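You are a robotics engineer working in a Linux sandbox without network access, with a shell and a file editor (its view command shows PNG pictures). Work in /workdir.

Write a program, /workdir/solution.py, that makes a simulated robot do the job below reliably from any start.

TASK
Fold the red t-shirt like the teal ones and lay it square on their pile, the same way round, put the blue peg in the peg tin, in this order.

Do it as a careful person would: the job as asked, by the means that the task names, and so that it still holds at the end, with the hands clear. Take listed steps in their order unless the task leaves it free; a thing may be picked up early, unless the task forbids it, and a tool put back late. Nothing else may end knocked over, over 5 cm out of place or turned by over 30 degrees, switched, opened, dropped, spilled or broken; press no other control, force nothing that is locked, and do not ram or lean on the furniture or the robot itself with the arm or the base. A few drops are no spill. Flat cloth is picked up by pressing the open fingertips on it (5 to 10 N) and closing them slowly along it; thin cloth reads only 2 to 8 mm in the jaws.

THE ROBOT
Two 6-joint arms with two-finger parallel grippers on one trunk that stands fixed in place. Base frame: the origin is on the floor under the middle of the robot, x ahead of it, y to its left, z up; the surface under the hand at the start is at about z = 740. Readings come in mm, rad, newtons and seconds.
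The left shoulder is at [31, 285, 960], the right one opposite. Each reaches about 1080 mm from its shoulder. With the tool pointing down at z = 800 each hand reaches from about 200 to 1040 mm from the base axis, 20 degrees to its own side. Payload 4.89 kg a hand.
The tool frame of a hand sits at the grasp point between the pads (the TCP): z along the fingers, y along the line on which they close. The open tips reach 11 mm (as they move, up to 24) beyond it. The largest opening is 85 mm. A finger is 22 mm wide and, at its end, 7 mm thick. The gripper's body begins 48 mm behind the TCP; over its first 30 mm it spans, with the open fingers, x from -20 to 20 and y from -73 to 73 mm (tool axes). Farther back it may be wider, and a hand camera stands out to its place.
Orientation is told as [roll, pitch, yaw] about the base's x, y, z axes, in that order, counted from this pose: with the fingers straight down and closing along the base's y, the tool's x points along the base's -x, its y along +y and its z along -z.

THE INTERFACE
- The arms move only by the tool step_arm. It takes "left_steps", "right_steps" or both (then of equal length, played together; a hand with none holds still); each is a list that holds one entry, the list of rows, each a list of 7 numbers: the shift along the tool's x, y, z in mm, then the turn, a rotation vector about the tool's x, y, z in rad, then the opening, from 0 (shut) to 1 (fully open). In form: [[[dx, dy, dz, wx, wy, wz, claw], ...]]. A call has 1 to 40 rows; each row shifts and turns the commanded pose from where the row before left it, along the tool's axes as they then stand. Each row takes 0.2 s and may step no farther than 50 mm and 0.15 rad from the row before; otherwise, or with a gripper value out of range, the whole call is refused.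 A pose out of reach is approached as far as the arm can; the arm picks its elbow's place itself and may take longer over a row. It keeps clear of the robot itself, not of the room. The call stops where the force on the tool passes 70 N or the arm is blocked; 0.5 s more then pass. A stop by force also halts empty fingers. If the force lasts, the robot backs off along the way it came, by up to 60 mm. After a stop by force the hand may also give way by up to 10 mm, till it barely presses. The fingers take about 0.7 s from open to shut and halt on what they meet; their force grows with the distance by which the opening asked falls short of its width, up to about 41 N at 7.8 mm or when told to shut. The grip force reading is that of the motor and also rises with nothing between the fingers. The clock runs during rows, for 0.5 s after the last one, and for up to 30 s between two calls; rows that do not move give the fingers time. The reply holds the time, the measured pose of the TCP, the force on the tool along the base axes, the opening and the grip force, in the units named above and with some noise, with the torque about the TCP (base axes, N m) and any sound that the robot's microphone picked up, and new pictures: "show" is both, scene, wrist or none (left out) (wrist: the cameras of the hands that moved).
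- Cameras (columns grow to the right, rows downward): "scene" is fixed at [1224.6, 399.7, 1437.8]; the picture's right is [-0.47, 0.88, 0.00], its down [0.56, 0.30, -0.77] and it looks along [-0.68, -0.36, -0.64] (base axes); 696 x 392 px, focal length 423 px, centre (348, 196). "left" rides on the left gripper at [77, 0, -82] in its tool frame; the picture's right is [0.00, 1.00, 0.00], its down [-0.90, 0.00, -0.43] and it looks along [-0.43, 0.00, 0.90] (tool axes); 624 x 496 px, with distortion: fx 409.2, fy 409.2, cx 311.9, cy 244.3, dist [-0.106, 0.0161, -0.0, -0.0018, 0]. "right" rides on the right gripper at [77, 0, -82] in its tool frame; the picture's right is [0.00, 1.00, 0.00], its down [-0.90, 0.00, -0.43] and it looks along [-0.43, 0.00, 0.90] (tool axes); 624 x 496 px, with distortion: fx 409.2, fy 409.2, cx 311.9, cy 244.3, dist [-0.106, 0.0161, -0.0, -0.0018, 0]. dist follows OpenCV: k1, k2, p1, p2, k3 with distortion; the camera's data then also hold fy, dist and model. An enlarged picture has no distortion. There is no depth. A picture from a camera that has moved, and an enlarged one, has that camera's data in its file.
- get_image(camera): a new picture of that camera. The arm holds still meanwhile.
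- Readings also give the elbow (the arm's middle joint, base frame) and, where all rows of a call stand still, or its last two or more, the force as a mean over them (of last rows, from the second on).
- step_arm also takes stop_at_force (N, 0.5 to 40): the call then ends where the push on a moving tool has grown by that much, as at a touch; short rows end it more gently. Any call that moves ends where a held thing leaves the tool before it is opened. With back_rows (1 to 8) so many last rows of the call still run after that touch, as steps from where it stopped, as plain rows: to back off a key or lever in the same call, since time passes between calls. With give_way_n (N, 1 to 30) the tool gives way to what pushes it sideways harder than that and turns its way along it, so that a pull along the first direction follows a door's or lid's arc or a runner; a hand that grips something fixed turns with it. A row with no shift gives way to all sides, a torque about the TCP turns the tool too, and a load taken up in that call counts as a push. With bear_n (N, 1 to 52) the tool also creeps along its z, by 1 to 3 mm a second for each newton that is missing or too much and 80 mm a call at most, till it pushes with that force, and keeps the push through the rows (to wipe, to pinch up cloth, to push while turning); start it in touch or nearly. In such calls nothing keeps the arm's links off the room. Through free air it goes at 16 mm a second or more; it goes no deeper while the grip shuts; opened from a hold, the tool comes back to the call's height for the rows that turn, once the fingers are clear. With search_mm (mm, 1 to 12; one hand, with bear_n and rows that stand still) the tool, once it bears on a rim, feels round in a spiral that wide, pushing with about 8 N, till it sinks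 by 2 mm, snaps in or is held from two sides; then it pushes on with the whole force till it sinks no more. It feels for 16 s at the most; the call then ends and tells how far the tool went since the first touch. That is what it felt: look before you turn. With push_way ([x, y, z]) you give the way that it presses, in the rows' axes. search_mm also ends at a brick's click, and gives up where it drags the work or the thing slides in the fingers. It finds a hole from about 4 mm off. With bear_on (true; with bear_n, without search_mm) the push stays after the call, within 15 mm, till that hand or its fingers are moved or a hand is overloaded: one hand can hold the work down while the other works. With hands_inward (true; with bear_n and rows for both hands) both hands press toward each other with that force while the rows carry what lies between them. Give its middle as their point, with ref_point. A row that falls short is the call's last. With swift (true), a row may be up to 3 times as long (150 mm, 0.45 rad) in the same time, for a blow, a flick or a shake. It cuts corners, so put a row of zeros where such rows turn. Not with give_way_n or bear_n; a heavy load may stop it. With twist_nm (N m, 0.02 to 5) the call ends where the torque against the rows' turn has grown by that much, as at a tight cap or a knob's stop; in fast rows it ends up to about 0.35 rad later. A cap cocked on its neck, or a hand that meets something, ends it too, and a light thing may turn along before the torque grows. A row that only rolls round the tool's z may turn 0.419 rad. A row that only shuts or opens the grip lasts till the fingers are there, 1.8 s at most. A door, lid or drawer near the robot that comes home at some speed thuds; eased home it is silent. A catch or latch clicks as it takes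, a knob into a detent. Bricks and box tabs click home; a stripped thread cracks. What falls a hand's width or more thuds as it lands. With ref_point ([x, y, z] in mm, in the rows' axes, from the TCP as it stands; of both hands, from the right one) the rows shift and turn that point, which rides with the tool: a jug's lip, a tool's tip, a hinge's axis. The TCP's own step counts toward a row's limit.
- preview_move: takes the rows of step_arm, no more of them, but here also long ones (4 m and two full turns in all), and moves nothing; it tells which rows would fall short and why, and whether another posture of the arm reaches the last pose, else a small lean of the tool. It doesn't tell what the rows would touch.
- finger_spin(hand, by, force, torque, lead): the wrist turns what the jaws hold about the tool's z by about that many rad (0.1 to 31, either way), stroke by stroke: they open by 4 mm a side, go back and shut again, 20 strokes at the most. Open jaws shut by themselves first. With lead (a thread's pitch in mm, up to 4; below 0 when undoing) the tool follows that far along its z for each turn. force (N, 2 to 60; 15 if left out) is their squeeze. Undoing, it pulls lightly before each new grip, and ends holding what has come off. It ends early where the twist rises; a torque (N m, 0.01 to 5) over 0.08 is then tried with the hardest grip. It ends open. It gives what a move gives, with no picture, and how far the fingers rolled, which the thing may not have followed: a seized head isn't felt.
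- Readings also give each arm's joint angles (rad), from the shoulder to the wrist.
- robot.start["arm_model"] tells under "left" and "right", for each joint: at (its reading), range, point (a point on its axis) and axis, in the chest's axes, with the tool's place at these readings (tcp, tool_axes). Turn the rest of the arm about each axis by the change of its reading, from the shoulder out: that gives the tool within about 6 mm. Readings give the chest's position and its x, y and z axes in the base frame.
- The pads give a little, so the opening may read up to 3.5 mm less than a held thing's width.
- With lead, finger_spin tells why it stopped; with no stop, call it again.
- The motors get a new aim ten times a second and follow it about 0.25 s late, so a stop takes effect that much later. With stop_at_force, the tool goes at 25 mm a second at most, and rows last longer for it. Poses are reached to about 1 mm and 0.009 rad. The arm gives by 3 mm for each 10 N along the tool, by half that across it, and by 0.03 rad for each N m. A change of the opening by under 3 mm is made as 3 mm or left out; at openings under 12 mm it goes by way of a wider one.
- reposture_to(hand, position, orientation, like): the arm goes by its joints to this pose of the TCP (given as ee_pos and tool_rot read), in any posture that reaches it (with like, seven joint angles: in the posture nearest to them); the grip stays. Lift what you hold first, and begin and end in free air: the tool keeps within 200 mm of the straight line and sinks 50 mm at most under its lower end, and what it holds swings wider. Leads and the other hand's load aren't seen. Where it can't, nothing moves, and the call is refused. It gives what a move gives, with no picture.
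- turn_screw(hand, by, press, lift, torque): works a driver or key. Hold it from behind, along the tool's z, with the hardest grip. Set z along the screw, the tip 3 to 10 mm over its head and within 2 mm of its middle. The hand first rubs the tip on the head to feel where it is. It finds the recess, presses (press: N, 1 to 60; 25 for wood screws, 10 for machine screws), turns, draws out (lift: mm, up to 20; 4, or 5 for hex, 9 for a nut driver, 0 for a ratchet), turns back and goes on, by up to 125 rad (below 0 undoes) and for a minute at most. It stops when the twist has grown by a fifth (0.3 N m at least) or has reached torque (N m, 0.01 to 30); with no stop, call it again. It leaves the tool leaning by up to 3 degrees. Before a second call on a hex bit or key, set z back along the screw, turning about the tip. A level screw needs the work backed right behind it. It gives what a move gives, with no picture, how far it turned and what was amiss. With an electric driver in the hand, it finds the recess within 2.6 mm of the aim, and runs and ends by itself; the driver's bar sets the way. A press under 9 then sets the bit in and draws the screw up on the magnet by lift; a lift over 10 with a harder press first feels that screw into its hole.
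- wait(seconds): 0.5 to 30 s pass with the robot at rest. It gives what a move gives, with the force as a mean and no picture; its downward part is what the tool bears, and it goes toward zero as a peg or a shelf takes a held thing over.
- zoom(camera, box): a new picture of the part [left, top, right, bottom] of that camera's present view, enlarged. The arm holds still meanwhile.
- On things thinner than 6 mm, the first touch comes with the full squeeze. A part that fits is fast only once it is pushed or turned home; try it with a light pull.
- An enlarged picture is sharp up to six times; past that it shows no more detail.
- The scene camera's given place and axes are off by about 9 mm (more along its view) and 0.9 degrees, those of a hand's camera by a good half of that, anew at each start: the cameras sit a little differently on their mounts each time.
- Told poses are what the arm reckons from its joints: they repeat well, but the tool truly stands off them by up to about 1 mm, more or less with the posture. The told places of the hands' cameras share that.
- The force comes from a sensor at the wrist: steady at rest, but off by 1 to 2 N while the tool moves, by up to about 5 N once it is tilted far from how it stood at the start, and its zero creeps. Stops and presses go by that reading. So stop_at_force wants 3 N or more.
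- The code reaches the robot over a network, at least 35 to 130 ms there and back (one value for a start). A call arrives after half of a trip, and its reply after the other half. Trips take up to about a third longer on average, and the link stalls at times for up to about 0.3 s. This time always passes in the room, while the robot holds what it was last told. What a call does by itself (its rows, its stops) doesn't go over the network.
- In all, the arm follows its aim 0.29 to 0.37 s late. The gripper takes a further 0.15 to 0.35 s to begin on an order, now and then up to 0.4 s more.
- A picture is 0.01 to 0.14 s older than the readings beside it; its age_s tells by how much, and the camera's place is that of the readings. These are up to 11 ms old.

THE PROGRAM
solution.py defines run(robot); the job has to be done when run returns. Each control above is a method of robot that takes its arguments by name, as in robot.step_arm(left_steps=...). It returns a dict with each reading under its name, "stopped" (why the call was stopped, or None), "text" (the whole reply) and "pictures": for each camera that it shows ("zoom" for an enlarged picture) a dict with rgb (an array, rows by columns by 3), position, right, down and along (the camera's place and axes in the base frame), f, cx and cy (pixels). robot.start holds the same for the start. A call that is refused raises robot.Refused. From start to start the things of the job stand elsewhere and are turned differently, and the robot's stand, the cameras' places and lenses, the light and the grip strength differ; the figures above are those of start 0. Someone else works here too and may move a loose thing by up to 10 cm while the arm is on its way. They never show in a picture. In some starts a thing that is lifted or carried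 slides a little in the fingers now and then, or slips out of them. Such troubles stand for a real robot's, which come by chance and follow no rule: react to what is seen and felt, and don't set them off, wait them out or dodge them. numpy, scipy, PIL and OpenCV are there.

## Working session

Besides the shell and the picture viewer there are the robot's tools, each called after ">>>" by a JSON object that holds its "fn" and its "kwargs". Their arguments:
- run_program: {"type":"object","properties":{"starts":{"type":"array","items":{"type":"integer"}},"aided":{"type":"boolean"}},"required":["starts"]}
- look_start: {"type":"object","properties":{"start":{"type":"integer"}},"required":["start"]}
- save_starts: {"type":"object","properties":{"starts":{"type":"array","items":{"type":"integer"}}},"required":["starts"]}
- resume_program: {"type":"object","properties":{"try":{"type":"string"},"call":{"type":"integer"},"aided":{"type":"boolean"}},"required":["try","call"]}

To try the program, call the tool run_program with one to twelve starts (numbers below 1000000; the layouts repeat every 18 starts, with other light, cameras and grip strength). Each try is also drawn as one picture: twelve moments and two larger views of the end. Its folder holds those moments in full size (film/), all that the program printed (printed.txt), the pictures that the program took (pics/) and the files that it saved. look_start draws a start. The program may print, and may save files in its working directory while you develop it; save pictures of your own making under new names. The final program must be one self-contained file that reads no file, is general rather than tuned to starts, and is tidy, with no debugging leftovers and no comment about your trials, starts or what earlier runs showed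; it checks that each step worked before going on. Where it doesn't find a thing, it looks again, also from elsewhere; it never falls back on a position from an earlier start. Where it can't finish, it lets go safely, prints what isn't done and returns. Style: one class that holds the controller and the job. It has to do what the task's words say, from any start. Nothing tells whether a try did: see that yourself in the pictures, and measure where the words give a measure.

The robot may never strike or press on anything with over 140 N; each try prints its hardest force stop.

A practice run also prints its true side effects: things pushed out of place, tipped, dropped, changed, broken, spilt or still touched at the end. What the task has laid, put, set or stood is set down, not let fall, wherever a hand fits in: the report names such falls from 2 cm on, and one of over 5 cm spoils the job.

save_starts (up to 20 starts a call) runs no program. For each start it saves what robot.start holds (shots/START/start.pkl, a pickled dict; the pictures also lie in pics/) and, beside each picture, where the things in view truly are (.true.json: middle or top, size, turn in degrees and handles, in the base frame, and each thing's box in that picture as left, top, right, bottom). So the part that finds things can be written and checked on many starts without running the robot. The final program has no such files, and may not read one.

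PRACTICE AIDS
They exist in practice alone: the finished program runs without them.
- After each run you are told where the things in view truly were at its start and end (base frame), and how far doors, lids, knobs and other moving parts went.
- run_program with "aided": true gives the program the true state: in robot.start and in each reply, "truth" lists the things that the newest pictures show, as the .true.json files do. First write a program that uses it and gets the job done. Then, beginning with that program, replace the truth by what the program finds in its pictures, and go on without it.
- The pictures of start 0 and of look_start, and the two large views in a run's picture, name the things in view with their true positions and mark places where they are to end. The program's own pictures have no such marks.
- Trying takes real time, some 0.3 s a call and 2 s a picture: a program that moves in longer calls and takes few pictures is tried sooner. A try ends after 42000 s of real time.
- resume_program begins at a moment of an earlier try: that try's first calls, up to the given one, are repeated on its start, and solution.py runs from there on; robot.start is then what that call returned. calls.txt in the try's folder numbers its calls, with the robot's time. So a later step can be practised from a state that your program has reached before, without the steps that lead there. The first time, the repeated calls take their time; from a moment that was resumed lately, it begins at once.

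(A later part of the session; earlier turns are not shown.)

```bash
cd /workdir; ls; wc -l src/*; cat dev/final.sh; cat src/a_head*
```

```text
dev
fin.png
mont.py
pics
runs
shots
solution.py
solution_016.py
src
src_bak016
start0
v
  305 src/a_head.py
  287 src/b_vision.py
  457 src/c_cloth.py
   75 src/d_peg.py
   61 src/e_job.py
    4 src/f_run.py
 1189 total
cd /workdir; cat src/a_head.py src/b_vision.py src/c_cloth.py src/d_peg.py src/e_job.py > dev/lib.py; cat dev/lib.py src/f_run.py > solution.py
"""Fold the red t-shirt onto the teal pile, then put the blue peg in its tin."""
import collections
import contextlib
import itertools

import cv2
import numpy as np
from scipy.optimize import least_squares, minimize_scalar
from scipy.spatial import cKDTree
from scipy.spatial.transform import Rotation

LEFT, RIGHT = "left", "right"
SIDE = {LEFT: 1, RIGHT: -1}
DOWN = np.diag([-1.0, 1.0, -1.0])  # tool axes with the fingers straight down
OPEN = 85.0                        # widest opening, mm
ARM = 800.0                        # shoulder to first wrist joint, nearly straight, mm
NEAR = 297.0                       # nearest that the wrist comes to the shoulder, mm
ROLL = 2.85                        # usable roll of the wrist to either side, rad
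PINCH = 44.0                       # opening from which cloth is pinched up, mm
SWIFT = 140.0                      # row length in free air, mm
LINE = 85.0                        # how far from the neck the sleeves' line is laid, mm


class Folder:
    """Controls both arms and does the job.

    A hand's aim is [x, y, z, yaw, tilt x, tilt y, gap]: the place of its fingertips, with z
    counted from the table top, its turn about the vertical, its lean and its opening.
    A frame is (origin, angle) on the table; its u runs along the angle, its v to the left.
    A step that doesn't work raises RuntimeError.
    """

    def __init__(self, robot):
        self.robot = robot
        self.reading = robot.start
        self.table = 740.0
        self.edges = {}
        self.seen = {}
        self.shot = None
        self.pile = None
        self.pile_size = None
        self.pile_top = 50.0
        self.place = None          # where the shirt is to lie flat
        self.frame = None          # where it does, once it is flat
        self.cuffs = {}
        self.face_up = False
        self.streak = collections.Counter()
        self.corrections = 0
        self.sent, self.aim, self.mount, self.lens, self.base = {}, {}, {}, {}, {}
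        for hand in SIDE:
            self.base[hand] = (np.array(robot.start["arm_model"][hand]["point"][0])
                               + robot.start["chest position"])
            self.sync(hand)
            picture = robot.start["pictures"][hand]
            place, axes = self.sent[hand]
            view = np.column_stack([picture[k] for k in ("right", "down", "along")])
            self.mount[hand] = (axes.T @ (picture["position"] - place), axes.T @ view)
            self.lens[hand] = (np.array([[picture["f"], 0, picture["cx"]],
                                         [0, picture["fy"], picture["cy"]], [0, 0, 1]]),
                               np.array(picture["dist"], float))

    # ---------------------------------------------------------------- geometry

    @staticmethod
    def turn(vector):
        return cv2.Rodrigues(np.array(vector, float))[0]

    @staticmethod
    def along(angle):
        return np.array([np.cos(angle), np.sin(angle)])

    @staticmethod
    def angle(vector):
        return float(np.arctan2(vector[1], vector[0]))

    @staticmethod
    def wrap(angle, period=2 * np.pi):
        return (angle + period / 2) % period - period / 2

    @staticmethod
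    def unit(vector):
        return vector / max(np.linalg.norm(vector), 1e-9)

    def world(self, frame, points):
        basis = np.array([self.along(frame[1]), self.along(frame[1] + np.pi / 2)])
        return frame[0] + np.asarray(points, float) @ basis

    def local(self, frame, points):
        basis = np.array([self.along(frame[1]), self.along(frame[1] + np.pi / 2)])
        return (np.asarray(points, float) - frame[0]) @ basis.T

    def box(self, outline):
        """Frame (u along the long side), length and width of the rectangle round an outline."""
        centre, size, degrees = cv2.minAreaRect(outline.astype(np.float32))
        angle = np.radians(degrees) + (np.pi / 2 if size[1] > size[0] else 0)
        return (np.array(centre), self.wrap(angle, np.pi)), max(size), min(size)

    @staticmethod
    def area(outline):
        return cv2.contourArea(outline.astype(np.float32))

    @staticmethod
    def depth(outline, point):
        """How far a point lies inside an outline; negative outside."""
        return cv2.pointPolygonTest(outline.astype(np.float32), tuple(map(float, point)), True)

    @staticmethod
    def square(centre, half):
        return centre + half * np.array([[1, 1], [1, -1], [-1, -1], [-1, 1]])

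    # -------------------------------------------------------------- kinematics

    @staticmethod
    def tip(gap):
        """How far the fingertips reach beyond the TCP at this opening."""
        return np.sqrt(57.15 ** 2 - (gap / 2 - 5) ** 2) - 32.93

    def heading(self, hand, point):
        """Direction of the arm's plane when its wrist is over this point."""
        out = point[:2] - self.base[hand][:2]
        return self.angle(out) + SIDE[hand] * np.arcsin(134 / max(np.linalg.norm(out), 134))

    def distance(self, hand, points):
        return np.linalg.norm(points - self.base[hand][:2], axis=-1)

    def stretch(self, hand, place, axes):
        """Distance from the shoulder to the first wrist joint in this tool pose."""
        wrist = place - 242 * axes[:, 2]
        normal = np.append(self.along(self.heading(hand, wrist) + np.pi / 2), 0)
        reach = wrist - 100 * self.unit(np.cross(axes[:, 2], normal)) - self.base[hand]
        return np.linalg.norm(reach - normal * (reach @ normal))

    def plain_pose(self, aim, lean=(0, 0)):
        axes = self.turn([*lean, 0]) @ self.turn([*aim[4:6], 0]) @ self.turn([0, 0, aim[3]]) @ DOWN
        corner = 11 * abs(axes[2, 0]) + (aim[6] / 2 + 7) * abs(axes[2, 1])
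        return aim[:3] + [0, 0, self.table + corner] - self.tip(aim[6]) * axes[:, 2], axes

    def excess(self, hand, place, axes):
        """How far a tool pose lies beyond reach; negative where it is too near the shoulder."""
        inside = NEAR - np.linalg.norm(place - 242 * axes[:, 2] - self.base[hand])
        return max(self.stretch(hand, place, axes) - ARM, 0) - max(inside, 0)

    def least_lean(self, hand, aim, axis, most):
        """Smallest lean about a level axis that brings the aim within reach."""
        way = np.sign(self.excess(hand, *self.plain_pose(aim)))
        if not way:
            return axis * 0.0

        def cost(lean):
            return abs(self.excess(hand, *self.plain_pose(aim, way * axis * lean))) + 20 * lean

        return way * axis * minimize_scalar(cost, bounds=(0, most), method="bounded", options={"xatol": 0.003}).x

    def tool_pose(self, hand, aim):
        """TCP and tool axes for an aim, leaning where the reach needs it."""
        axis = self.along(self.angle(aim[:2] - self.base[hand][:2]) - np.pi / 2)
        return self.plain_pose(aim, self.least_lean(hand, aim, axis, min(0.85 + aim[2] / 400, 1.4)))

    def clearance(self, ways):
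        """How near the middle joint of either wrist comes to the other wrist at the end of these ways."""
        poses = {hand: self.tool_pose(hand, self.merged(self.aim[hand], way)) for hand, way in ways.items()}
        wrists = {hand: (place - 242 * axes[:, 2])[:2] for hand, (place, axes) in poses.items()}
        return min(np.linalg.norm(wrists[hand] - 100 * self.along(self.heading(hand, wrists[hand])) - wrists[other])
                   for hand, other in itertools.permutations(SIDE))

    def measured(self, hand):
        axes = Rotation.from_euler("xyz", self.reading[hand + "_tool_rot"]).as_matrix() @ DOWN
        return np.array(self.reading[hand + "_ee_pos"], float), axes

    def gap(self, hand):
        return self.reading[hand + "_gripper_width"]

    def push(self, hand):
        return self.reading[hand + "_force"][2]

    def sync(self, hand, gap=None, axes=None):
        """Take the measured pose as the commanded one."""
        place, measured_axes = self.measured(hand)
        axes = measured_axes if axes is None else axes
        gap = min(self.gap(hand), OPEN) if gap is None else gap
        self.sent[hand] = place, axes
        swing = np.cross([0, 0, -1], axes[:, 2])
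        tilt = self.unit(swing) * np.arccos(np.clip(-axes[2, 2], -1, 1))
        heading = self.heading(hand, place - 242 * axes[:, 2])
        yaw = heading + self.wrap(self.angle(-(self.turn(-tilt) @ axes)[:, 0]) - heading)
        aim = np.array([0, 0, 0, yaw, tilt[0], tilt[1], gap])
        aim[:3] = place - self.plain_pose(aim)[0]
        self.aim[hand] = aim

    # ------------------------------------------------------------------ motion

    def merged(self, aim, way):
        aim = aim.copy()
        for key, index in (("at", slice(0, 2)), ("z", 2), ("yaw", 3), ("tilt", slice(4, 6)), ("gap", 6)):
            if key in way:
                aim[index] = way[key]
        return aim

    def leg(self, starts, ends, poses, step, swing):
        """The fewest even rows that lead each hand from one aim to the next."""
        count = 1
        while True:
            rows, worst = {}, 0.0
            for hand in ends:
                rows[hand] = []
                place, axes = poses[hand]
                for i in range(1, count + 1):
                    aim = starts[hand] + (ends[hand] - starts[hand]) * i / count
                    aim[6] = ends[hand][6]
                    new_place, new_axes = self.tool_pose(hand, aim)
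                    shift = axes.T @ (new_place - place)
                    spin = cv2.Rodrigues(axes.T @ new_axes)[0].ravel()
                    worst = max(worst, np.linalg.norm(shift) / step, np.linalg.norm(spin) / swing)
                    rows[hand].append(([*shift, *spin, aim[6] / OPEN], aim, (new_place, new_axes)))
                    place, axes = new_place, new_axes
            if worst <= 1:
                return rows
            if count > 120:
                raise RuntimeError("no smooth way to the pose")
            count = max(count + 1, int(count * min(worst, 3)))

    def move(self, ways, step=45.0, **options):
        """Lead the hands through their ways: dicts of at, z, yaw, tilt, gap and step.

        Returns True where a stop that was asked for ended the move.
        """
        swift = step > 49
        if swift:
            options["swift"] = True
        aims = {hand: self.aim[hand] for hand in ways}
        poses = {hand: self.sent[hand] for hand in ways}
        rows = {hand: [] for hand in ways}
        for legs in itertools.zip_longest(*ways.values(), fillvalue={}):
            ends = {hand: self.merged(aims[hand], way) for hand, way in zip(ways, legs)}
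            size = min(way.get("step", step) for way in legs)
            for hand, part in self.leg(aims, ends, poses, size, 0.42 if swift else 0.14).items():
                rows[hand] += part
                poses[hand] = part[-1][2]
            aims = ends
        for first in range(0, len(rows[next(iter(ways))]), 40):
            parts = {hand: rows[hand][first:first + 40] for hand in ways}
            if self.play(parts, options):
                return True
        return False

    def play(self, parts, options):
        steps = {hand + "_steps": [[[float(x) for x in row[0]] for row in part]] for hand, part in parts.items()}
        try:
            self.reading = self.robot.step_arm(**steps, **options)
        except self.robot.Refused as refusal:
            raise RuntimeError(f"a move was refused: {refusal}") from None
        stop = self.reading["stopped"]
        touched = bool(stop) and "as much as was asked" in stop
        short = False
        for hand, part in parts.items():
            place = self.measured(hand)[0]
            _, aim, pose = min(part, key=lambda row: np.linalg.norm(row[2][0] - place)) if stop else part[-1]
            if stop or np.linalg.norm(pose[0] - place) > 20:
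                short = True
                self.sync(hand, aim[6], pose[1] if touched else None)
            else:
                self.aim[hand], self.sent[hand] = aim, pose
        if short and not touched:
            raise RuntimeError(stop or "an arm fell short of its aim")
        return touched

    def stance(self, hand, spot, closing, prefer=None):
        """Yaw and tilt for working at a spot with the fingers closing along an angle.

        Both fingertips stay level; far out, the closing line turns across the arm for that.
        """
        heading = self.heading(hand, spot)
        prefer = self.aim[hand][3] if prefer is None else prefer
        across = self.angle(spot - self.base[hand][:2]) - np.pi / 2
        for share in np.linspace(1, 0, 9):
            line = across + share * self.wrap(closing - across, np.pi)
            yaws = heading + self.wrap(line - np.pi / 2 - heading, np.pi) + np.array([-np.pi, 0, np.pi])
            yaw = min(yaws[abs(yaws - heading) < ROLL], key=lambda option: abs(option - prefer))
            tilt = self.least_lean(hand, np.array([*spot, 0, yaw, 0, 0, 0]), self.along(line), 0.55)
            if np.linalg.norm(tilt) < 0.54:
                break
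        return dict(at=spot, yaw=yaw, tilt=tilt)

    def rise(self, hand, height):
        """The way, if one is needed, that takes the hand straight up to a height."""
        return [dict(z=height)] if self.aim[hand][2] < height - 5 else []

    def touch(self, hand, lowest):
        """Lower the hand till it touches; returns the height of the fingertips."""
        self.move({hand: [dict(z=lowest)]}, step=4, stop_at_force=3.5)
        return self.aim[hand][2]

    def let_go(self):
        """Set down whatever the hands hold, then open and raise them, side by side where that can be done."""
        shut = [hand for hand in SIDE if self.aim[hand][6] < 1]
        with contextlib.suppress(RuntimeError):
            if any(self.gap(hand) > 0.25 for hand in shut):
                self.move({hand: [dict(z=min(self.aim[hand][2], self.pile_top + 50))] for hand in shut})
                self.move({hand: [dict(z=3)] for hand in shut}, 5, stop_at_force=4)
        for hands in (SIDE, [LEFT], [RIGHT]):
            ways = {hand: [dict(gap=max(self.aim[hand][6], 34))] + self.rise(hand, 150)
                    for hand in hands if self.aim[hand][6] < 30 or self.rise(hand, 150)}
            with contextlib.suppress(RuntimeError):
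                if ways:
                    self.move(ways)
```

```bash
cd /workdir; cat src/c_cloth*
```

```text
    # ------------------------------------------------------- handling of cloth

    def pinch(self, grips, level=0.0):
        """Pinch up cloth, farther in where the fingers come up empty.

        A grip is a stance, the spot at which the fingers meet, and how far they rise while closing.
        """
        if level < 5 and min(self.off_pile(grip[0]["at"]) for grip in grips.values()) < 30:
            raise RuntimeError("the cloth lies too near the pile")
        middle = self.seen["shirt"].mean(0)
        for attempt in range(2):
            self.close_on(grips, level - attempt)
            shifts = {hand: 11 * self.unit(middle - grips[hand][1]) for hand in grips if self.gap(hand) < 0.8}
            grips = {hand: (dict(stance, at=stance["at"] + shifts[hand]), spot + shifts[hand], rise)
                     for hand, (stance, spot, rise) in grips.items() if hand in shifts}
            if not grips:
                return
        raise RuntimeError("the fingers get no cloth")

    def close_on(self, grips, level):
        self.move({hand: [dict(z=max(self.aim[hand][2], 130)), dict(grip[0], z=level + 130, gap=PINCH),
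                          dict(z=level + 30, step=70)] for hand, grip in grips.items()}, SWIFT)
        idle = {hand: self.push(hand) for hand in grips}
        self.move({hand: [dict(z=level + 0.5)] for hand in grips}, 12)
        ways = {}
        for hand, (stance, spot, rise) in grips.items():
            ease = np.clip((self.push(hand) - idle[hand] - 6) * 0.25, -1.5, 10)
            ways[hand] = [dict(at=stance["at"] + (spot - stance["at"]) * share, gap=gap,
                               z=level + ease + rise * (1 - gap / PINCH))
                          for share, gap in ((0.1, 30), (0.35, 15), (0.7, 0), (1, 0))]
            if np.allclose(spot, stance["at"]):
                ways[hand] = ways[hand][-1:]
        self.move(ways)

    def check_grip(self, hands):
        for hand in hands:
            if self.gap(hand) < 0.25:
                raise RuntimeError(f"the {hand} hand holds no cloth")

    def edge_grip(self, hand, spot, outward, prefer=None, thickness=0.0):
        """A grip in which one finger stays on a spot while the other comes in along the table from outward."""
        stance = self.stance(hand, spot, outward, prefer)
        line = self.along(stance["yaw"] + np.pi / 2)
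        line *= np.sign(line @ self.along(outward))
        stance["at"] = spot + line * PINCH / 2
        stance["tilt"] = stance["tilt"] + thickness / PINCH * self.along(self.angle(line) + np.pi / 2)
        return stance, spot, thickness

    def release(self, hands, gap=PINCH, wipe=(0, 0)):
        """Open the fingers, wipe the pinched fold flat and lift off."""
        ways = {}
        for hand in hands:
            at, z = self.aim[hand][:2], self.aim[hand][2]
            ways[hand] = [dict(gap=gap), dict(at=at + wipe, z=z + 2, step=15), dict(z=z + 40, step=25), dict(z=z + 85)]
        self.move(ways)

    def pair(self):
        """Frame midway between the hands, with the left one on its left, and their distance."""
        left, right = self.aim[LEFT][:2], self.aim[RIGHT][:2]
        return ((left + right) / 2, self.angle(left - right) - np.pi / 2), np.linalg.norm(left - right)

    def carry(self, frame, path, span=None, **options):
        """Lead both hands side by side through points (u, height, row length, lean toward +u) of a frame.

        They lean apart where their wrists would meet.
        """
        (_, angle), apart = self.pair()
        turn = self.wrap(frame[1] - angle)
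        ways = []
        for point in path:
            u, z, step, lean = point + (45, 0)[len(point) - 2:]
            for splay in np.linspace(0, 0.24, 9):
                way = {hand: dict(at=self.world(frame, (u, side * (span or apart) / 2)), z=z, step=step,
                                  yaw=self.aim[hand][3] + turn, tilt=self.world((0, frame[1]), (-side * splay, lean)))
                       for hand, side in SIDE.items()}
                if self.clearance(way) > 98:
                    break
            ways.append(way)
        self.move({hand: [way[hand] for way in ways] for hand in SIDE}, **options)
        self.check_grip(SIDE)

    def corner(self, outline, frame, direction, among=None):
        """The point of an outline that lies farthest in a direction of a frame, in that frame."""
        points = self.local(frame, outline)
        points = points if among is None else points[among(*points.T)]
        if not len(points):
            raise RuntimeError("the shirt doesn't lie as expected")
        return points[(points @ direction).argmax()]

    def profile(self, outline, frame, stations):
        """How far the outline reaches to the left and to the right at each u."""
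        u, v = self.local(frame, outline).T
        return np.array([[(side * v[abs(u - station) < 8]).max(initial=0) for station in stations] for side in (1, -1)])

    def oblong(self, frame, start, end, half):
        return self.world(frame, [[start, half], [start, -half], [end, -half], [end, half]])

    # --------------------------------------------------------- spreading it out

    @staticmethod
    def pattern():
        """Rough outline of the flat shirt; u runs from the neck to the hem."""
        half = np.array([[0, 55], [40, 160], [120, 255], [200, 200], [170, 160],
                         [235, 160], [300, 160], [365, 160], [435, 160]])
        return np.vstack([half, half[::-1] * [1, -1]])

    def off_pile(self, points):
        """How far points lie from the pile."""
        return np.linalg.norm(np.maximum(abs(self.local(self.pile, points)) - self.pile_size / 2, 0), axis=-1)

    def strain(self, hand, points):
        """How far points lie outside the ring in which a hand works upright."""
        distance = self.distance(hand, points)
        return np.maximum(distance - 915, 0) + 5 * np.maximum(distance - 1010, 0) + 3 * np.maximum(340 - distance, 0)

    def plan_place(self):
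        """The frame in which the flat shirt lies on the table, clear of the pile and within reach."""
        pattern = self.pattern()
        clearance = np.interp(pattern[:, 0], [200, 365], [32, 100])
        margin = np.where(pattern[:, 0] > 50, 0, 25)
        grips = np.array([[20, 65], [415, 140], [425, 62]])

        def cost(frame):
            points = self.world(frame, pattern)
            over = (np.maximum(margin - self.table_margin(points), 0).max()
                    + np.maximum(clearance - self.off_pile(points), 0).max())
            reach = sum(self.strain(hand, self.world(frame, grips * [1, side])).max() for hand, side in SIDE.items())
            return 8 * over + 0.6 * reach + 200 * abs(frame[1]) + 0.2 * frame[0][0]

        near, left = self.edges["near"], self.edges[LEFT]
        return min(((np.array([near + x, left - y]), angle) for x in range(25, 120, 10) for y in range(215, 310, 5)
                    for angle in np.linspace(-0.3, 0.15, 10)), key=cost)

    def tip_of(self, outline, corner, radius):
        """The middle of the cloth round a corner of the outline."""
        grid = np.mgrid[-radius:radius + 1:4, -radius:radius + 1:4].reshape(2, -1).T
        grid = corner + grid[np.linalg.norm(grid, axis=1) <= radius]
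        outline = outline[::3]
        return np.mean([point for point in grid if self.depth(outline, point) > 0] or [corner], axis=0)

    def note(self, step):
        """Count how often a step has been taken in a row."""
        self.streak = collections.Counter({step: self.streak[step] + 1})

    def tips(self, outline):
        """The spots by which the left and the right hand are to hang the shirt out.

        On a heap they are the two that lie farthest apart. Where hanging it out has shown no hem,
        the corners that hung down are taken: both after a short hold, else the one on the right.
        """
        free = outline[self.on_table(outline, 5) & (self.off_pile(outline) > 40)]
        if len(free) < 3:
            raise RuntimeError("no edge of the shirt lies free")
        if self.streak["hang out"]:
            near_left, near_right, left, right, far = (
                self.world(self.place, self.corner(free, self.place, way))
                for way in ((-0.5, 1), (-0.5, -1), (0.3, 1), (0.3, -1), (1, -0.6)))
            pair = (left, right) if np.linalg.norm(near_left - near_right) < 370 else (far, near_right)
        else:
            hull = cv2.convexHull(free.astype(np.float32)).reshape(-1, 2).astype(float)
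            pair = max(itertools.combinations(hull, 2), key=lambda ends: np.linalg.norm(ends[0] - ends[1]))
            pair = sorted(pair, key=lambda point: -point[1])
        return [self.tip_of(outline, point, 30) for point in pair]

    def plan_swing(self, near, far):
        """The best arc on which one tip can be drawn round the other, as tip, start, sweep and points, or None."""
        plans = []
        for (tip, pivot, direction, surcharge), miss, length in itertools.product(
                [(far, near, -1.65, 0), (near, far, 1.65, 250)], np.linspace(-0.75, 0.55, 14), range(290, 366, 15)):
            start, radius = self.angle(tip - pivot), np.linalg.norm(tip - pivot)
            sweep = self.wrap(direction + miss - start + 2) - 2
            arc = [pivot + (radius + (length - radius) * share) * self.along(start + sweep * share)
                   for share in (1 / 3, 2 / 3, 1)]
            goal = arc[-1]
            if (self.off_pile(np.linspace([pivot] * 3, arc, 10)).min() > 60 and self.table_margin(goal) > 45
                    and self.distance(LEFT, tip) < 1030):
                cost = (6 * max(75 - self.off_pile(goal), 0) + self.strain(RIGHT, goal) + self.strain(LEFT, goal)
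                        + 80 * abs(miss) - length + surcharge)
                plans.append((cost, (tip, direction + miss - sweep, sweep, arc)))
        return min(plans, key=lambda plan: plan[0])[1] if plans else None

    def swing(self, tip, start, sweep, arc):
        """Draw a tip along an arc, to where both hands reach the shirt."""
        stance = self.stance(LEFT, tip, start + np.pi / 2, start)
        self.make_way(LEFT, [tip, arc[-1]])
        self.pinch({LEFT: (stance, tip, 0)})
        heading = self.heading(LEFT, arc[-1])
        twist = np.clip(stance["yaw"] + sweep, heading - ROLL, heading + ROLL) - stance["yaw"]
        ways = [dict(at=point, z=height, yaw=stance["yaw"] + twist * (i + 1) / 3, tilt=(0, 0))
                for i, (point, height) in enumerate(zip(arc, (85, 85, 35)))]
        self.move({LEFT: [dict(z=65)] + ways + [dict(z=5, step=30)]})
        self.check_grip([LEFT])
        self.release([LEFT], 60)
        self.note("swing")
        return np.vstack([self.seen["shirt"], self.square(arc[-1], 20)])

    def hang_out(self, left, right):
        """Lift the shirt by two tips, draw it taut and lay it down toward the robot."""
        across = self.angle(left - right)
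        slack = 0 if self.streak["hang out"] else 60
        self.pinch({LEFT: (self.stance(LEFT, left, across + np.pi / 2, across - np.pi), left, 0),
                    RIGHT: (self.stance(RIGHT, right, across + np.pi / 2, across), right, 0)})
        self.carry(self.pair()[0], [(0, 170)])
        self.carry(self.place, [(330, 420)], np.clip(self.pair()[1] + slack, 260, 440))
        self.carry(self.place, [(330, 420, 6)], 504, stop_at_force=3)
        span = self.pair()[1] - 6
        self.carry(self.place, [(LINE + 400, 400), (LINE + 370, 330), (LINE + 20, 38), (LINE, 11, 30)], span)
        self.release(SIDE, 52)
        self.note("hang out")
        return self.world(self.place, [[LINE - 30, 255], [LINE - 30, -255], [LINE + 290, 170], [LINE + 290, -190]])

    def fit_hem(self, outline):
        """Frame in the middle of the hem, with u outward, or None where the outline shows no hem."""
        tree = cKDTree(outline)

        def misses(x):
            sides = [(u, side * x[3]) for side in (1, -1) for u in np.linspace(-160, -35, 8)]
            hem = [(0, v) for v in np.linspace(30 - x[3], x[3] - 30, 14)]
            return np.append(tree.query(self.world((x[:2], x[2]), sides + hem))[0], (x[3] - 160) / 6)

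        guesses = []
        for angle in np.radians(range(-180, 180, 4)):
            u, v = self.local((0, angle), outline).T
            band = v[abs(u - u.max() + 90) < 50]
            if len(band):
                origin = self.world((0, angle), (u.max() - 6, (band.min() + band.max()) / 2))
                guesses.append(np.array([*origin, angle, np.ptp(band) / 2]))
        guess = min(guesses, key=lambda x: abs(misses(x)).mean())
        fit = least_squares(misses, guess, loss="soft_l1", f_scale=3, x_scale=[1, 1, 0.005, 1], max_nfev=25).x
        return (fit[:2], fit[2]) if abs(misses(fit)).mean() < 4.5 and 130 < fit[3] < 180 else None

    def hem_corner(self, outline, frame, side):
        return self.corner(outline, frame, (1, side), lambda u, v: u > u.max() - 110)

    def lay_by_hem(self, outline, hem):
        """Raise the shirt by the corners of its hem till the collar falls back, and draw it out flat.

        Where that hasn't freed the collar, the shirt is lifted clear of the table.
        """
        inset = 22
        grips = {}
        for hand, side in SIDE.items():
            spot = self.world(hem, self.hem_corner(outline, hem, side) - (inset, side * inset))
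            grips[hand] = self.edge_grip(hand, spot, hem[1] + side * np.pi / 4, self.wrap(hem[1]) - side * np.pi / 2, 2)
        self.pinch(grips)
        self.carry(self.pair()[0], [(-20, 60)])
        self.carry(self.place, [(230, 160)])
        self.carry(self.place, [(230, 160, 5)], 304, stop_at_force=3)
        span, end = self.pair()[1] - 6, self.pattern()[:, 0].max() - inset
        if self.streak["lay by hem"]:
            self.carry(self.place, [(LINE + 20, 480), (-15, 480, 25), (-15, 480), (-15, 425, 25)], span)
        else:
            self.carry(self.place, [(LINE + 20, 250), (LINE - 80, 300)], span)
        self.carry(self.place, [(LINE + 20, 260), (end - 45, 32), (end, 7, 25)], span)
        self.release(SIDE, PINCH, 12 * self.along(self.place[1]))
        self.note("lay by hem")
        return self.world(self.place, self.pattern())

    def shake_out(self, spot):
        """Lift a shirt that lies in disorder clear by one spot, and lay it out on the free part of the table."""
        hand = LEFT if self.strain(LEFT, spot) < 30 else RIGHT
        path = {LEFT: [(200, -170, 540), (200, -170, 470), (200, 200, 15)],
                RIGHT: [(320, 0, 480), (320, 0, 380), (100, 0, 15)]}[hand]
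        points = self.world(self.place, [point[:2] for point in path])
        stance = self.stance(hand, spot, self.pile[1], 0.0)
        self.make_way(hand, [spot, *points])
        self.move({hand: self.rise(hand, 200) + [dict(stance, z=200, gap=PINCH), dict(z=self.pile_top + 70)]}, SWIFT)
        self.pinch({hand: (stance, spot, 0)}, self.touch(hand, 2) - 2)
        self.move({hand: [dict(z=480, tilt=(0, 0))] + [dict(at=at, z=z) for at, (_, _, z) in zip(points, path)]})
        self.check_grip([hand])
        self.release([hand], 60)
        self.streak.clear()
        self.find_pile()
        self.place = self.plan_place()
        return self.oblong(self.place, 60, 340, 200)

    def spread(self, outline):
        """One step toward a shirt that lies flat on its face, with the hem away from the robot.

        Like each step of the folding, it returns the region in which the shirt is to be looked for next.
        """
        hem = self.fit_hem(outline)
        if hem is not None and abs(self.wrap(hem[1] - self.place[1])) < 0.7:
            length = -self.local(hem, outline)[:, 0].min()
            frame = self.world(hem, (-length, 0)), self.wrap(hem[1])
            astray = np.linalg.norm(self.local(self.place, [frame[0], hem[0]]) - [[0, 0], [length, 0]], axis=1).max()
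            flat = length > 415 and astray < 55
            if flat and not self.face_up:
                self.streak.clear()
                self.frame = frame
                self.cuffs = {side: self.cuff(outline, side) for side in (1, -1)}
                return self.fold(outline)
            if flat or max(self.streak["lay by hem"], self.streak["setback"]) > 2:
                # laid down on the left, the right sleeve leads to the other face
                return self.shake_out(self.world(frame, self.corner(outline, frame, (0, -1)) + (0, 35)))
            return self.lay_by_hem(outline, hem)
        left, right = self.tips(outline)
        if self.streak["hang out"] > 4 or self.streak["setback"] > 1:
            return self.shake_out(right if self.streak["setback"] % 2 else left)
        apart, beside = (200, -60) if self.streak["hang out"] else (290, 130)
        if (np.linalg.norm(left - right) > apart and left[1] - right[1] > beside
                and max(self.distance(LEFT, left), self.distance(RIGHT, right)) < 1030):
            return self.hang_out(left, right)
        if not self.streak["hang out"] and self.streak["swing"] < 2:
            plan = self.plan_swing(*sorted((left, right), key=lambda point: point[0]))
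            if plan:
                return self.swing(*plan)
        return self.shake_out(left if self.streak["hang out"] else right)

    # ------------------------------------------------------------------ folding

    def turn_in(self, side, spot, path):
        """Fold a side over: lead a spot through points (u, v, height) of the shirt's frame and lay it down."""
        outward, lean = self.frame[1] + side * np.pi / 2, 0.55
        points = self.world(self.frame, [spot] + [point[:2] for point in path])
        ends = np.array([points[0], points[-1] - 140 * lean * self.along(outward)])
        hand = LEFT if self.strain(LEFT, ends).max() < self.strain(RIGHT, ends).max() + 30 else RIGHT
        self.make_way(hand, points)
        self.pinch({hand: self.edge_grip(hand, points[0], outward, self.frame[1], 2)})
        tilt = lean * self.along(outward - np.pi / 2)
        self.move({hand: [dict(at=point, z=z, step=30, tilt=tilt * (i + 1) / len(path))
                          for i, (point, (_, _, z)) in enumerate(zip(points[1:], path))]})
        self.check_grip([hand])
        self.release([hand], 30, -25 * self.along(outward))

    def fold_corner(self, outline, side):
        """Lay a corner of the hem onto the back, a little too far, as it opens again when the shirt is lifted."""
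        spot = self.hem_corner(outline, self.frame, side) - (18, side * 22)
        goal = np.array([spot[0] + 8, side * (self.pile_size[1] - 159)])
        self.turn_in(side, spot, [(*(spot + (goal - spot) * share - (back, 0)), z) for share, back, z in
                                  ((0.15, 8, 40), (0.6, 16, 62), (1.1, 14, 36), (1.05, 4, 16), (1, 0, 10))])

    def cuff(self, outline, side):
        """The spot at which a sleeve is gripped, in the shirt's frame."""
        tip = self.corner(outline, self.frame, (0, side), lambda u, v: u < 280)
        station = np.clip(150, tip[0], tip[0] + 40)
        return self.corner(outline, self.frame, (0, side), lambda u, v: abs(u - station) < 4) - (0, side * 26)

    def fold_sleeve(self, outline, side):
        """Lay a sleeve across the back, a little past the mirror image of where it lay flat."""
        spot, flat, width = self.cuff(outline, side), self.cuffs[side], self.pile_size[1]
        spot[1] -= side * max(58 - self.off_pile(self.world(self.frame, spot + (0, side * PINCH / 2))), 0)
        goal = np.array([flat[0] - 20, side * (width - 22 - (2 * abs(flat[1]) + 200) / 3)])
        if np.linalg.norm(spot - flat) > 80:
            goal = np.array([spot[0], side * (width - 22) - spot[1]])
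        level, radius = 11 if side > 0 else 16, abs(spot[1] - goal[1]) / 2
        self.turn_in(side, spot, [(*(spot + (goal - spot) * share), level + rise * radius) for share, rise in
                                  ((0.1, 0.35), (0.5, 0.85), (0.88, 0.35), (1, 0.1), (1, 0))])

    def centre_line(self, outline, frame):
        """The frame along the middle of a folded shirt, from its near end, and the shirt's length."""
        u = self.local(frame, outline)[:, 0]
        stations = np.arange(u.min() + 45, u.max() - 35, 15)
        left, right = self.profile(outline, frame, stations)
        slope, offset = np.polyfit(stations, (left - right) / 2, 1)
        frame = self.world(frame, (0, offset)), frame[1] + slope
        u = self.local(frame, outline)[:, 0]
        return (self.world(frame, (u.min(), 0)), frame[1]), np.ptp(u)

    def take_end(self, outline, frame, way, inset, margin, level, thickness):
        """Pinch the near (way -1) or far (way 1) end at both corners; returns the u of the grips."""
        ends = [self.corner(outline, frame, (way, 0), lambda _, v: abs(v - side * 55) < 11)[0] for side in (1, -1)]
        u = np.mean(ends) - way * inset
        left, right = self.profile(outline, frame, [u])[:, 0]
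        half = np.clip((left + right) / 2 - margin, 50, 70)
        self.pinch({hand: self.edge_grip(hand, self.world(frame, (u, (left - right) / 2 + side * half)),
                                         frame[1] + (way < 0) * np.pi, frame[1] - side * np.pi / 2, thickness)
                    for hand, side in SIDE.items()}, level)
        return u

    def fold_in_half(self, outline):
        """Carry the hem over to the collar; where a hand loses it, the other one lays it back."""
        self.frame, length = self.centre_line(outline, self.frame)
        start, end = self.take_end(outline, self.frame, 1, 28, 26, 0.5, 5), 23
        arc = [(start + (end - start) * share, 18 + rise * (start - end), 32)
               for share, rise in ((0.08, 0.105), (0.5, 0.35), (0.88, 0.14), (1, 0))]
        try:
            self.carry(self.frame, arc)
        except RuntimeError:
            reached = self.local(self.frame, self.pair()[0][0])[0]
            self.carry(self.frame, [point for point in arc[::-1] if point[0] > reached] + [(start, 12, 25)])
            raise
        self.release(SIDE, 34, -28 * self.along(self.frame[1]))
        return self.oblong(self.frame, 0, length / 2 + 10, 100)

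    def lay_on_pile(self, outline, frame, way, level):
        """Peel the folded shirt off by its fold, at its near or far end, and draw it onto the pile."""
        inset, top = 42, self.pile_top
        tail = self.corner(outline, frame, (-way, 0))[0]
        held = self.take_end(outline, frame, way, inset, 30, level + 1, 9)
        hang = abs(held - tail)
        clear = hang + top + 45
        self.carry(frame, [(held - way * 15, level + 50, 25), (tail + way * 50, level + hang - 20, 35),
                           (tail + way * 30, clear, 35)])
        start, end = self.pile_size[0] / 2 + 15, (inset - hang) / 2 - 10
        self.carry(self.pile, [(start, clear, 45, -0.5), (start, clear, 45, -0.5), (start, hang + top - 12, 20, -0.5)])
        self.carry(self.pile, [(end + 25, top + 42, 22, -0.45), (end, top + 10, 12, -0.45)])
        self.release(SIDE, PINCH, -16 * self.along(self.pile[1]))
        self.frame = None
        return self.oblong(self.pile, -115, 115, 100)

    def fold(self, outline):
        """The fold that the outline calls for: hem corners, sleeves, the hem to the collar, then onto the pile."""
        u, v = self.local(self.frame, outline).T
        if abs(u.min()) < 50 and 400 < np.ptp(u) < 490:
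            for turn_in, part in ((self.fold_corner, u > u.max() - 45), (self.fold_sleeve, u < 280)):
                sides = [side for side in (1, -1) if (side * v[part]).max() > 132]
                for side in sides:
                    turn_in(outline, side)
                if sides:
                    return outline if turn_in == self.fold_corner else self.oblong(self.frame, 0, u.max(), 110)
            return self.fold_in_half(outline)
        if abs(u.min()) < 50 and 190 < np.ptp(u) < 270 and np.ptp(v) < 260:
            self.find_pile()
            return self.lay_on_pile(outline, self.centre_line(outline, self.frame)[0], 1, 0)
        self.frame = None
        return self.spread(outline)

    def tuck_in(self, frame, station, half):
        """Push both sides in to a half width at one u, with the fingertips just over the pile."""
        start, end, back = ({hand: self.world(frame, (station, side * (half + margin))) for hand, side in SIDE.items()}
                            for margin in (66, 11, 36))
        z = self.pile_top + 1.5
        self.move({hand: [dict(z=max(self.aim[hand][2], 180)),
                          dict(self.stance(hand, start[hand], frame[1], frame[1] - side * np.pi / 2), z=180, gap=20),
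                          dict(z=z + 30, step=60), dict(z=z, step=15)] for hand, side in SIDE.items()}, SWIFT)
        self.move({hand: [dict(at=end[hand])] for hand in SIDE}, 8)
        self.move({hand: [dict(at=back[hand], step=12), dict(z=170)] for hand in SIDE})
        return self.seen["shirt"]

    def pile_moved(self):
        """Whether the last picture shows teal well beside the place where the pile was measured."""
        return any(self.area(outline) > 1500 and 32 < self.off_pile(outline).max() < 140
                   for outline, _ in self.blobs(self.shot, "teal", self.pile_top - 12))

    def square_up(self, outline):
        """Measure the shirt on the pile and set right what is amiss; returns None once it lies well.

        After three corrections only what would spoil the job is still set right.
        """
        frame, length = self.centre_line(outline, self.pile)
        stations = np.arange(25, length - 15, 10)
        reach = self.profile(outline, frame, stations)
        half, width = np.median(reach), reach.max(axis=1).sum()
        if abs([length, half + width / 2] - self.pile_size).max() > 32 or self.pile_moved():
            self.corrections = 0
            return self.shake_out(self.tip_of(outline, self.box(outline)[0][0], 60))
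        slack = 0 if self.corrections < 3 else 8
        self.corrections += 1
        ends = self.local(self.pile, self.world(frame, [[0, 0], [length, 0]]))
        if abs(ends[:, 0].mean()) > 14 + slack or abs(ends[:, 1]).max() > 17 + slack:
            return self.lay_on_pile(outline, frame, -1, self.pile_top)
        if reach.max() - half > 13 + slack or width - self.pile_size[1] > 18 + slack:
            widest = np.clip(stations[reach.max(axis=0).argmax()], 35, length - 40)
            return self.tuck_in(frame, widest, min(half, width / 2 - 6) - 5)
        return None
```

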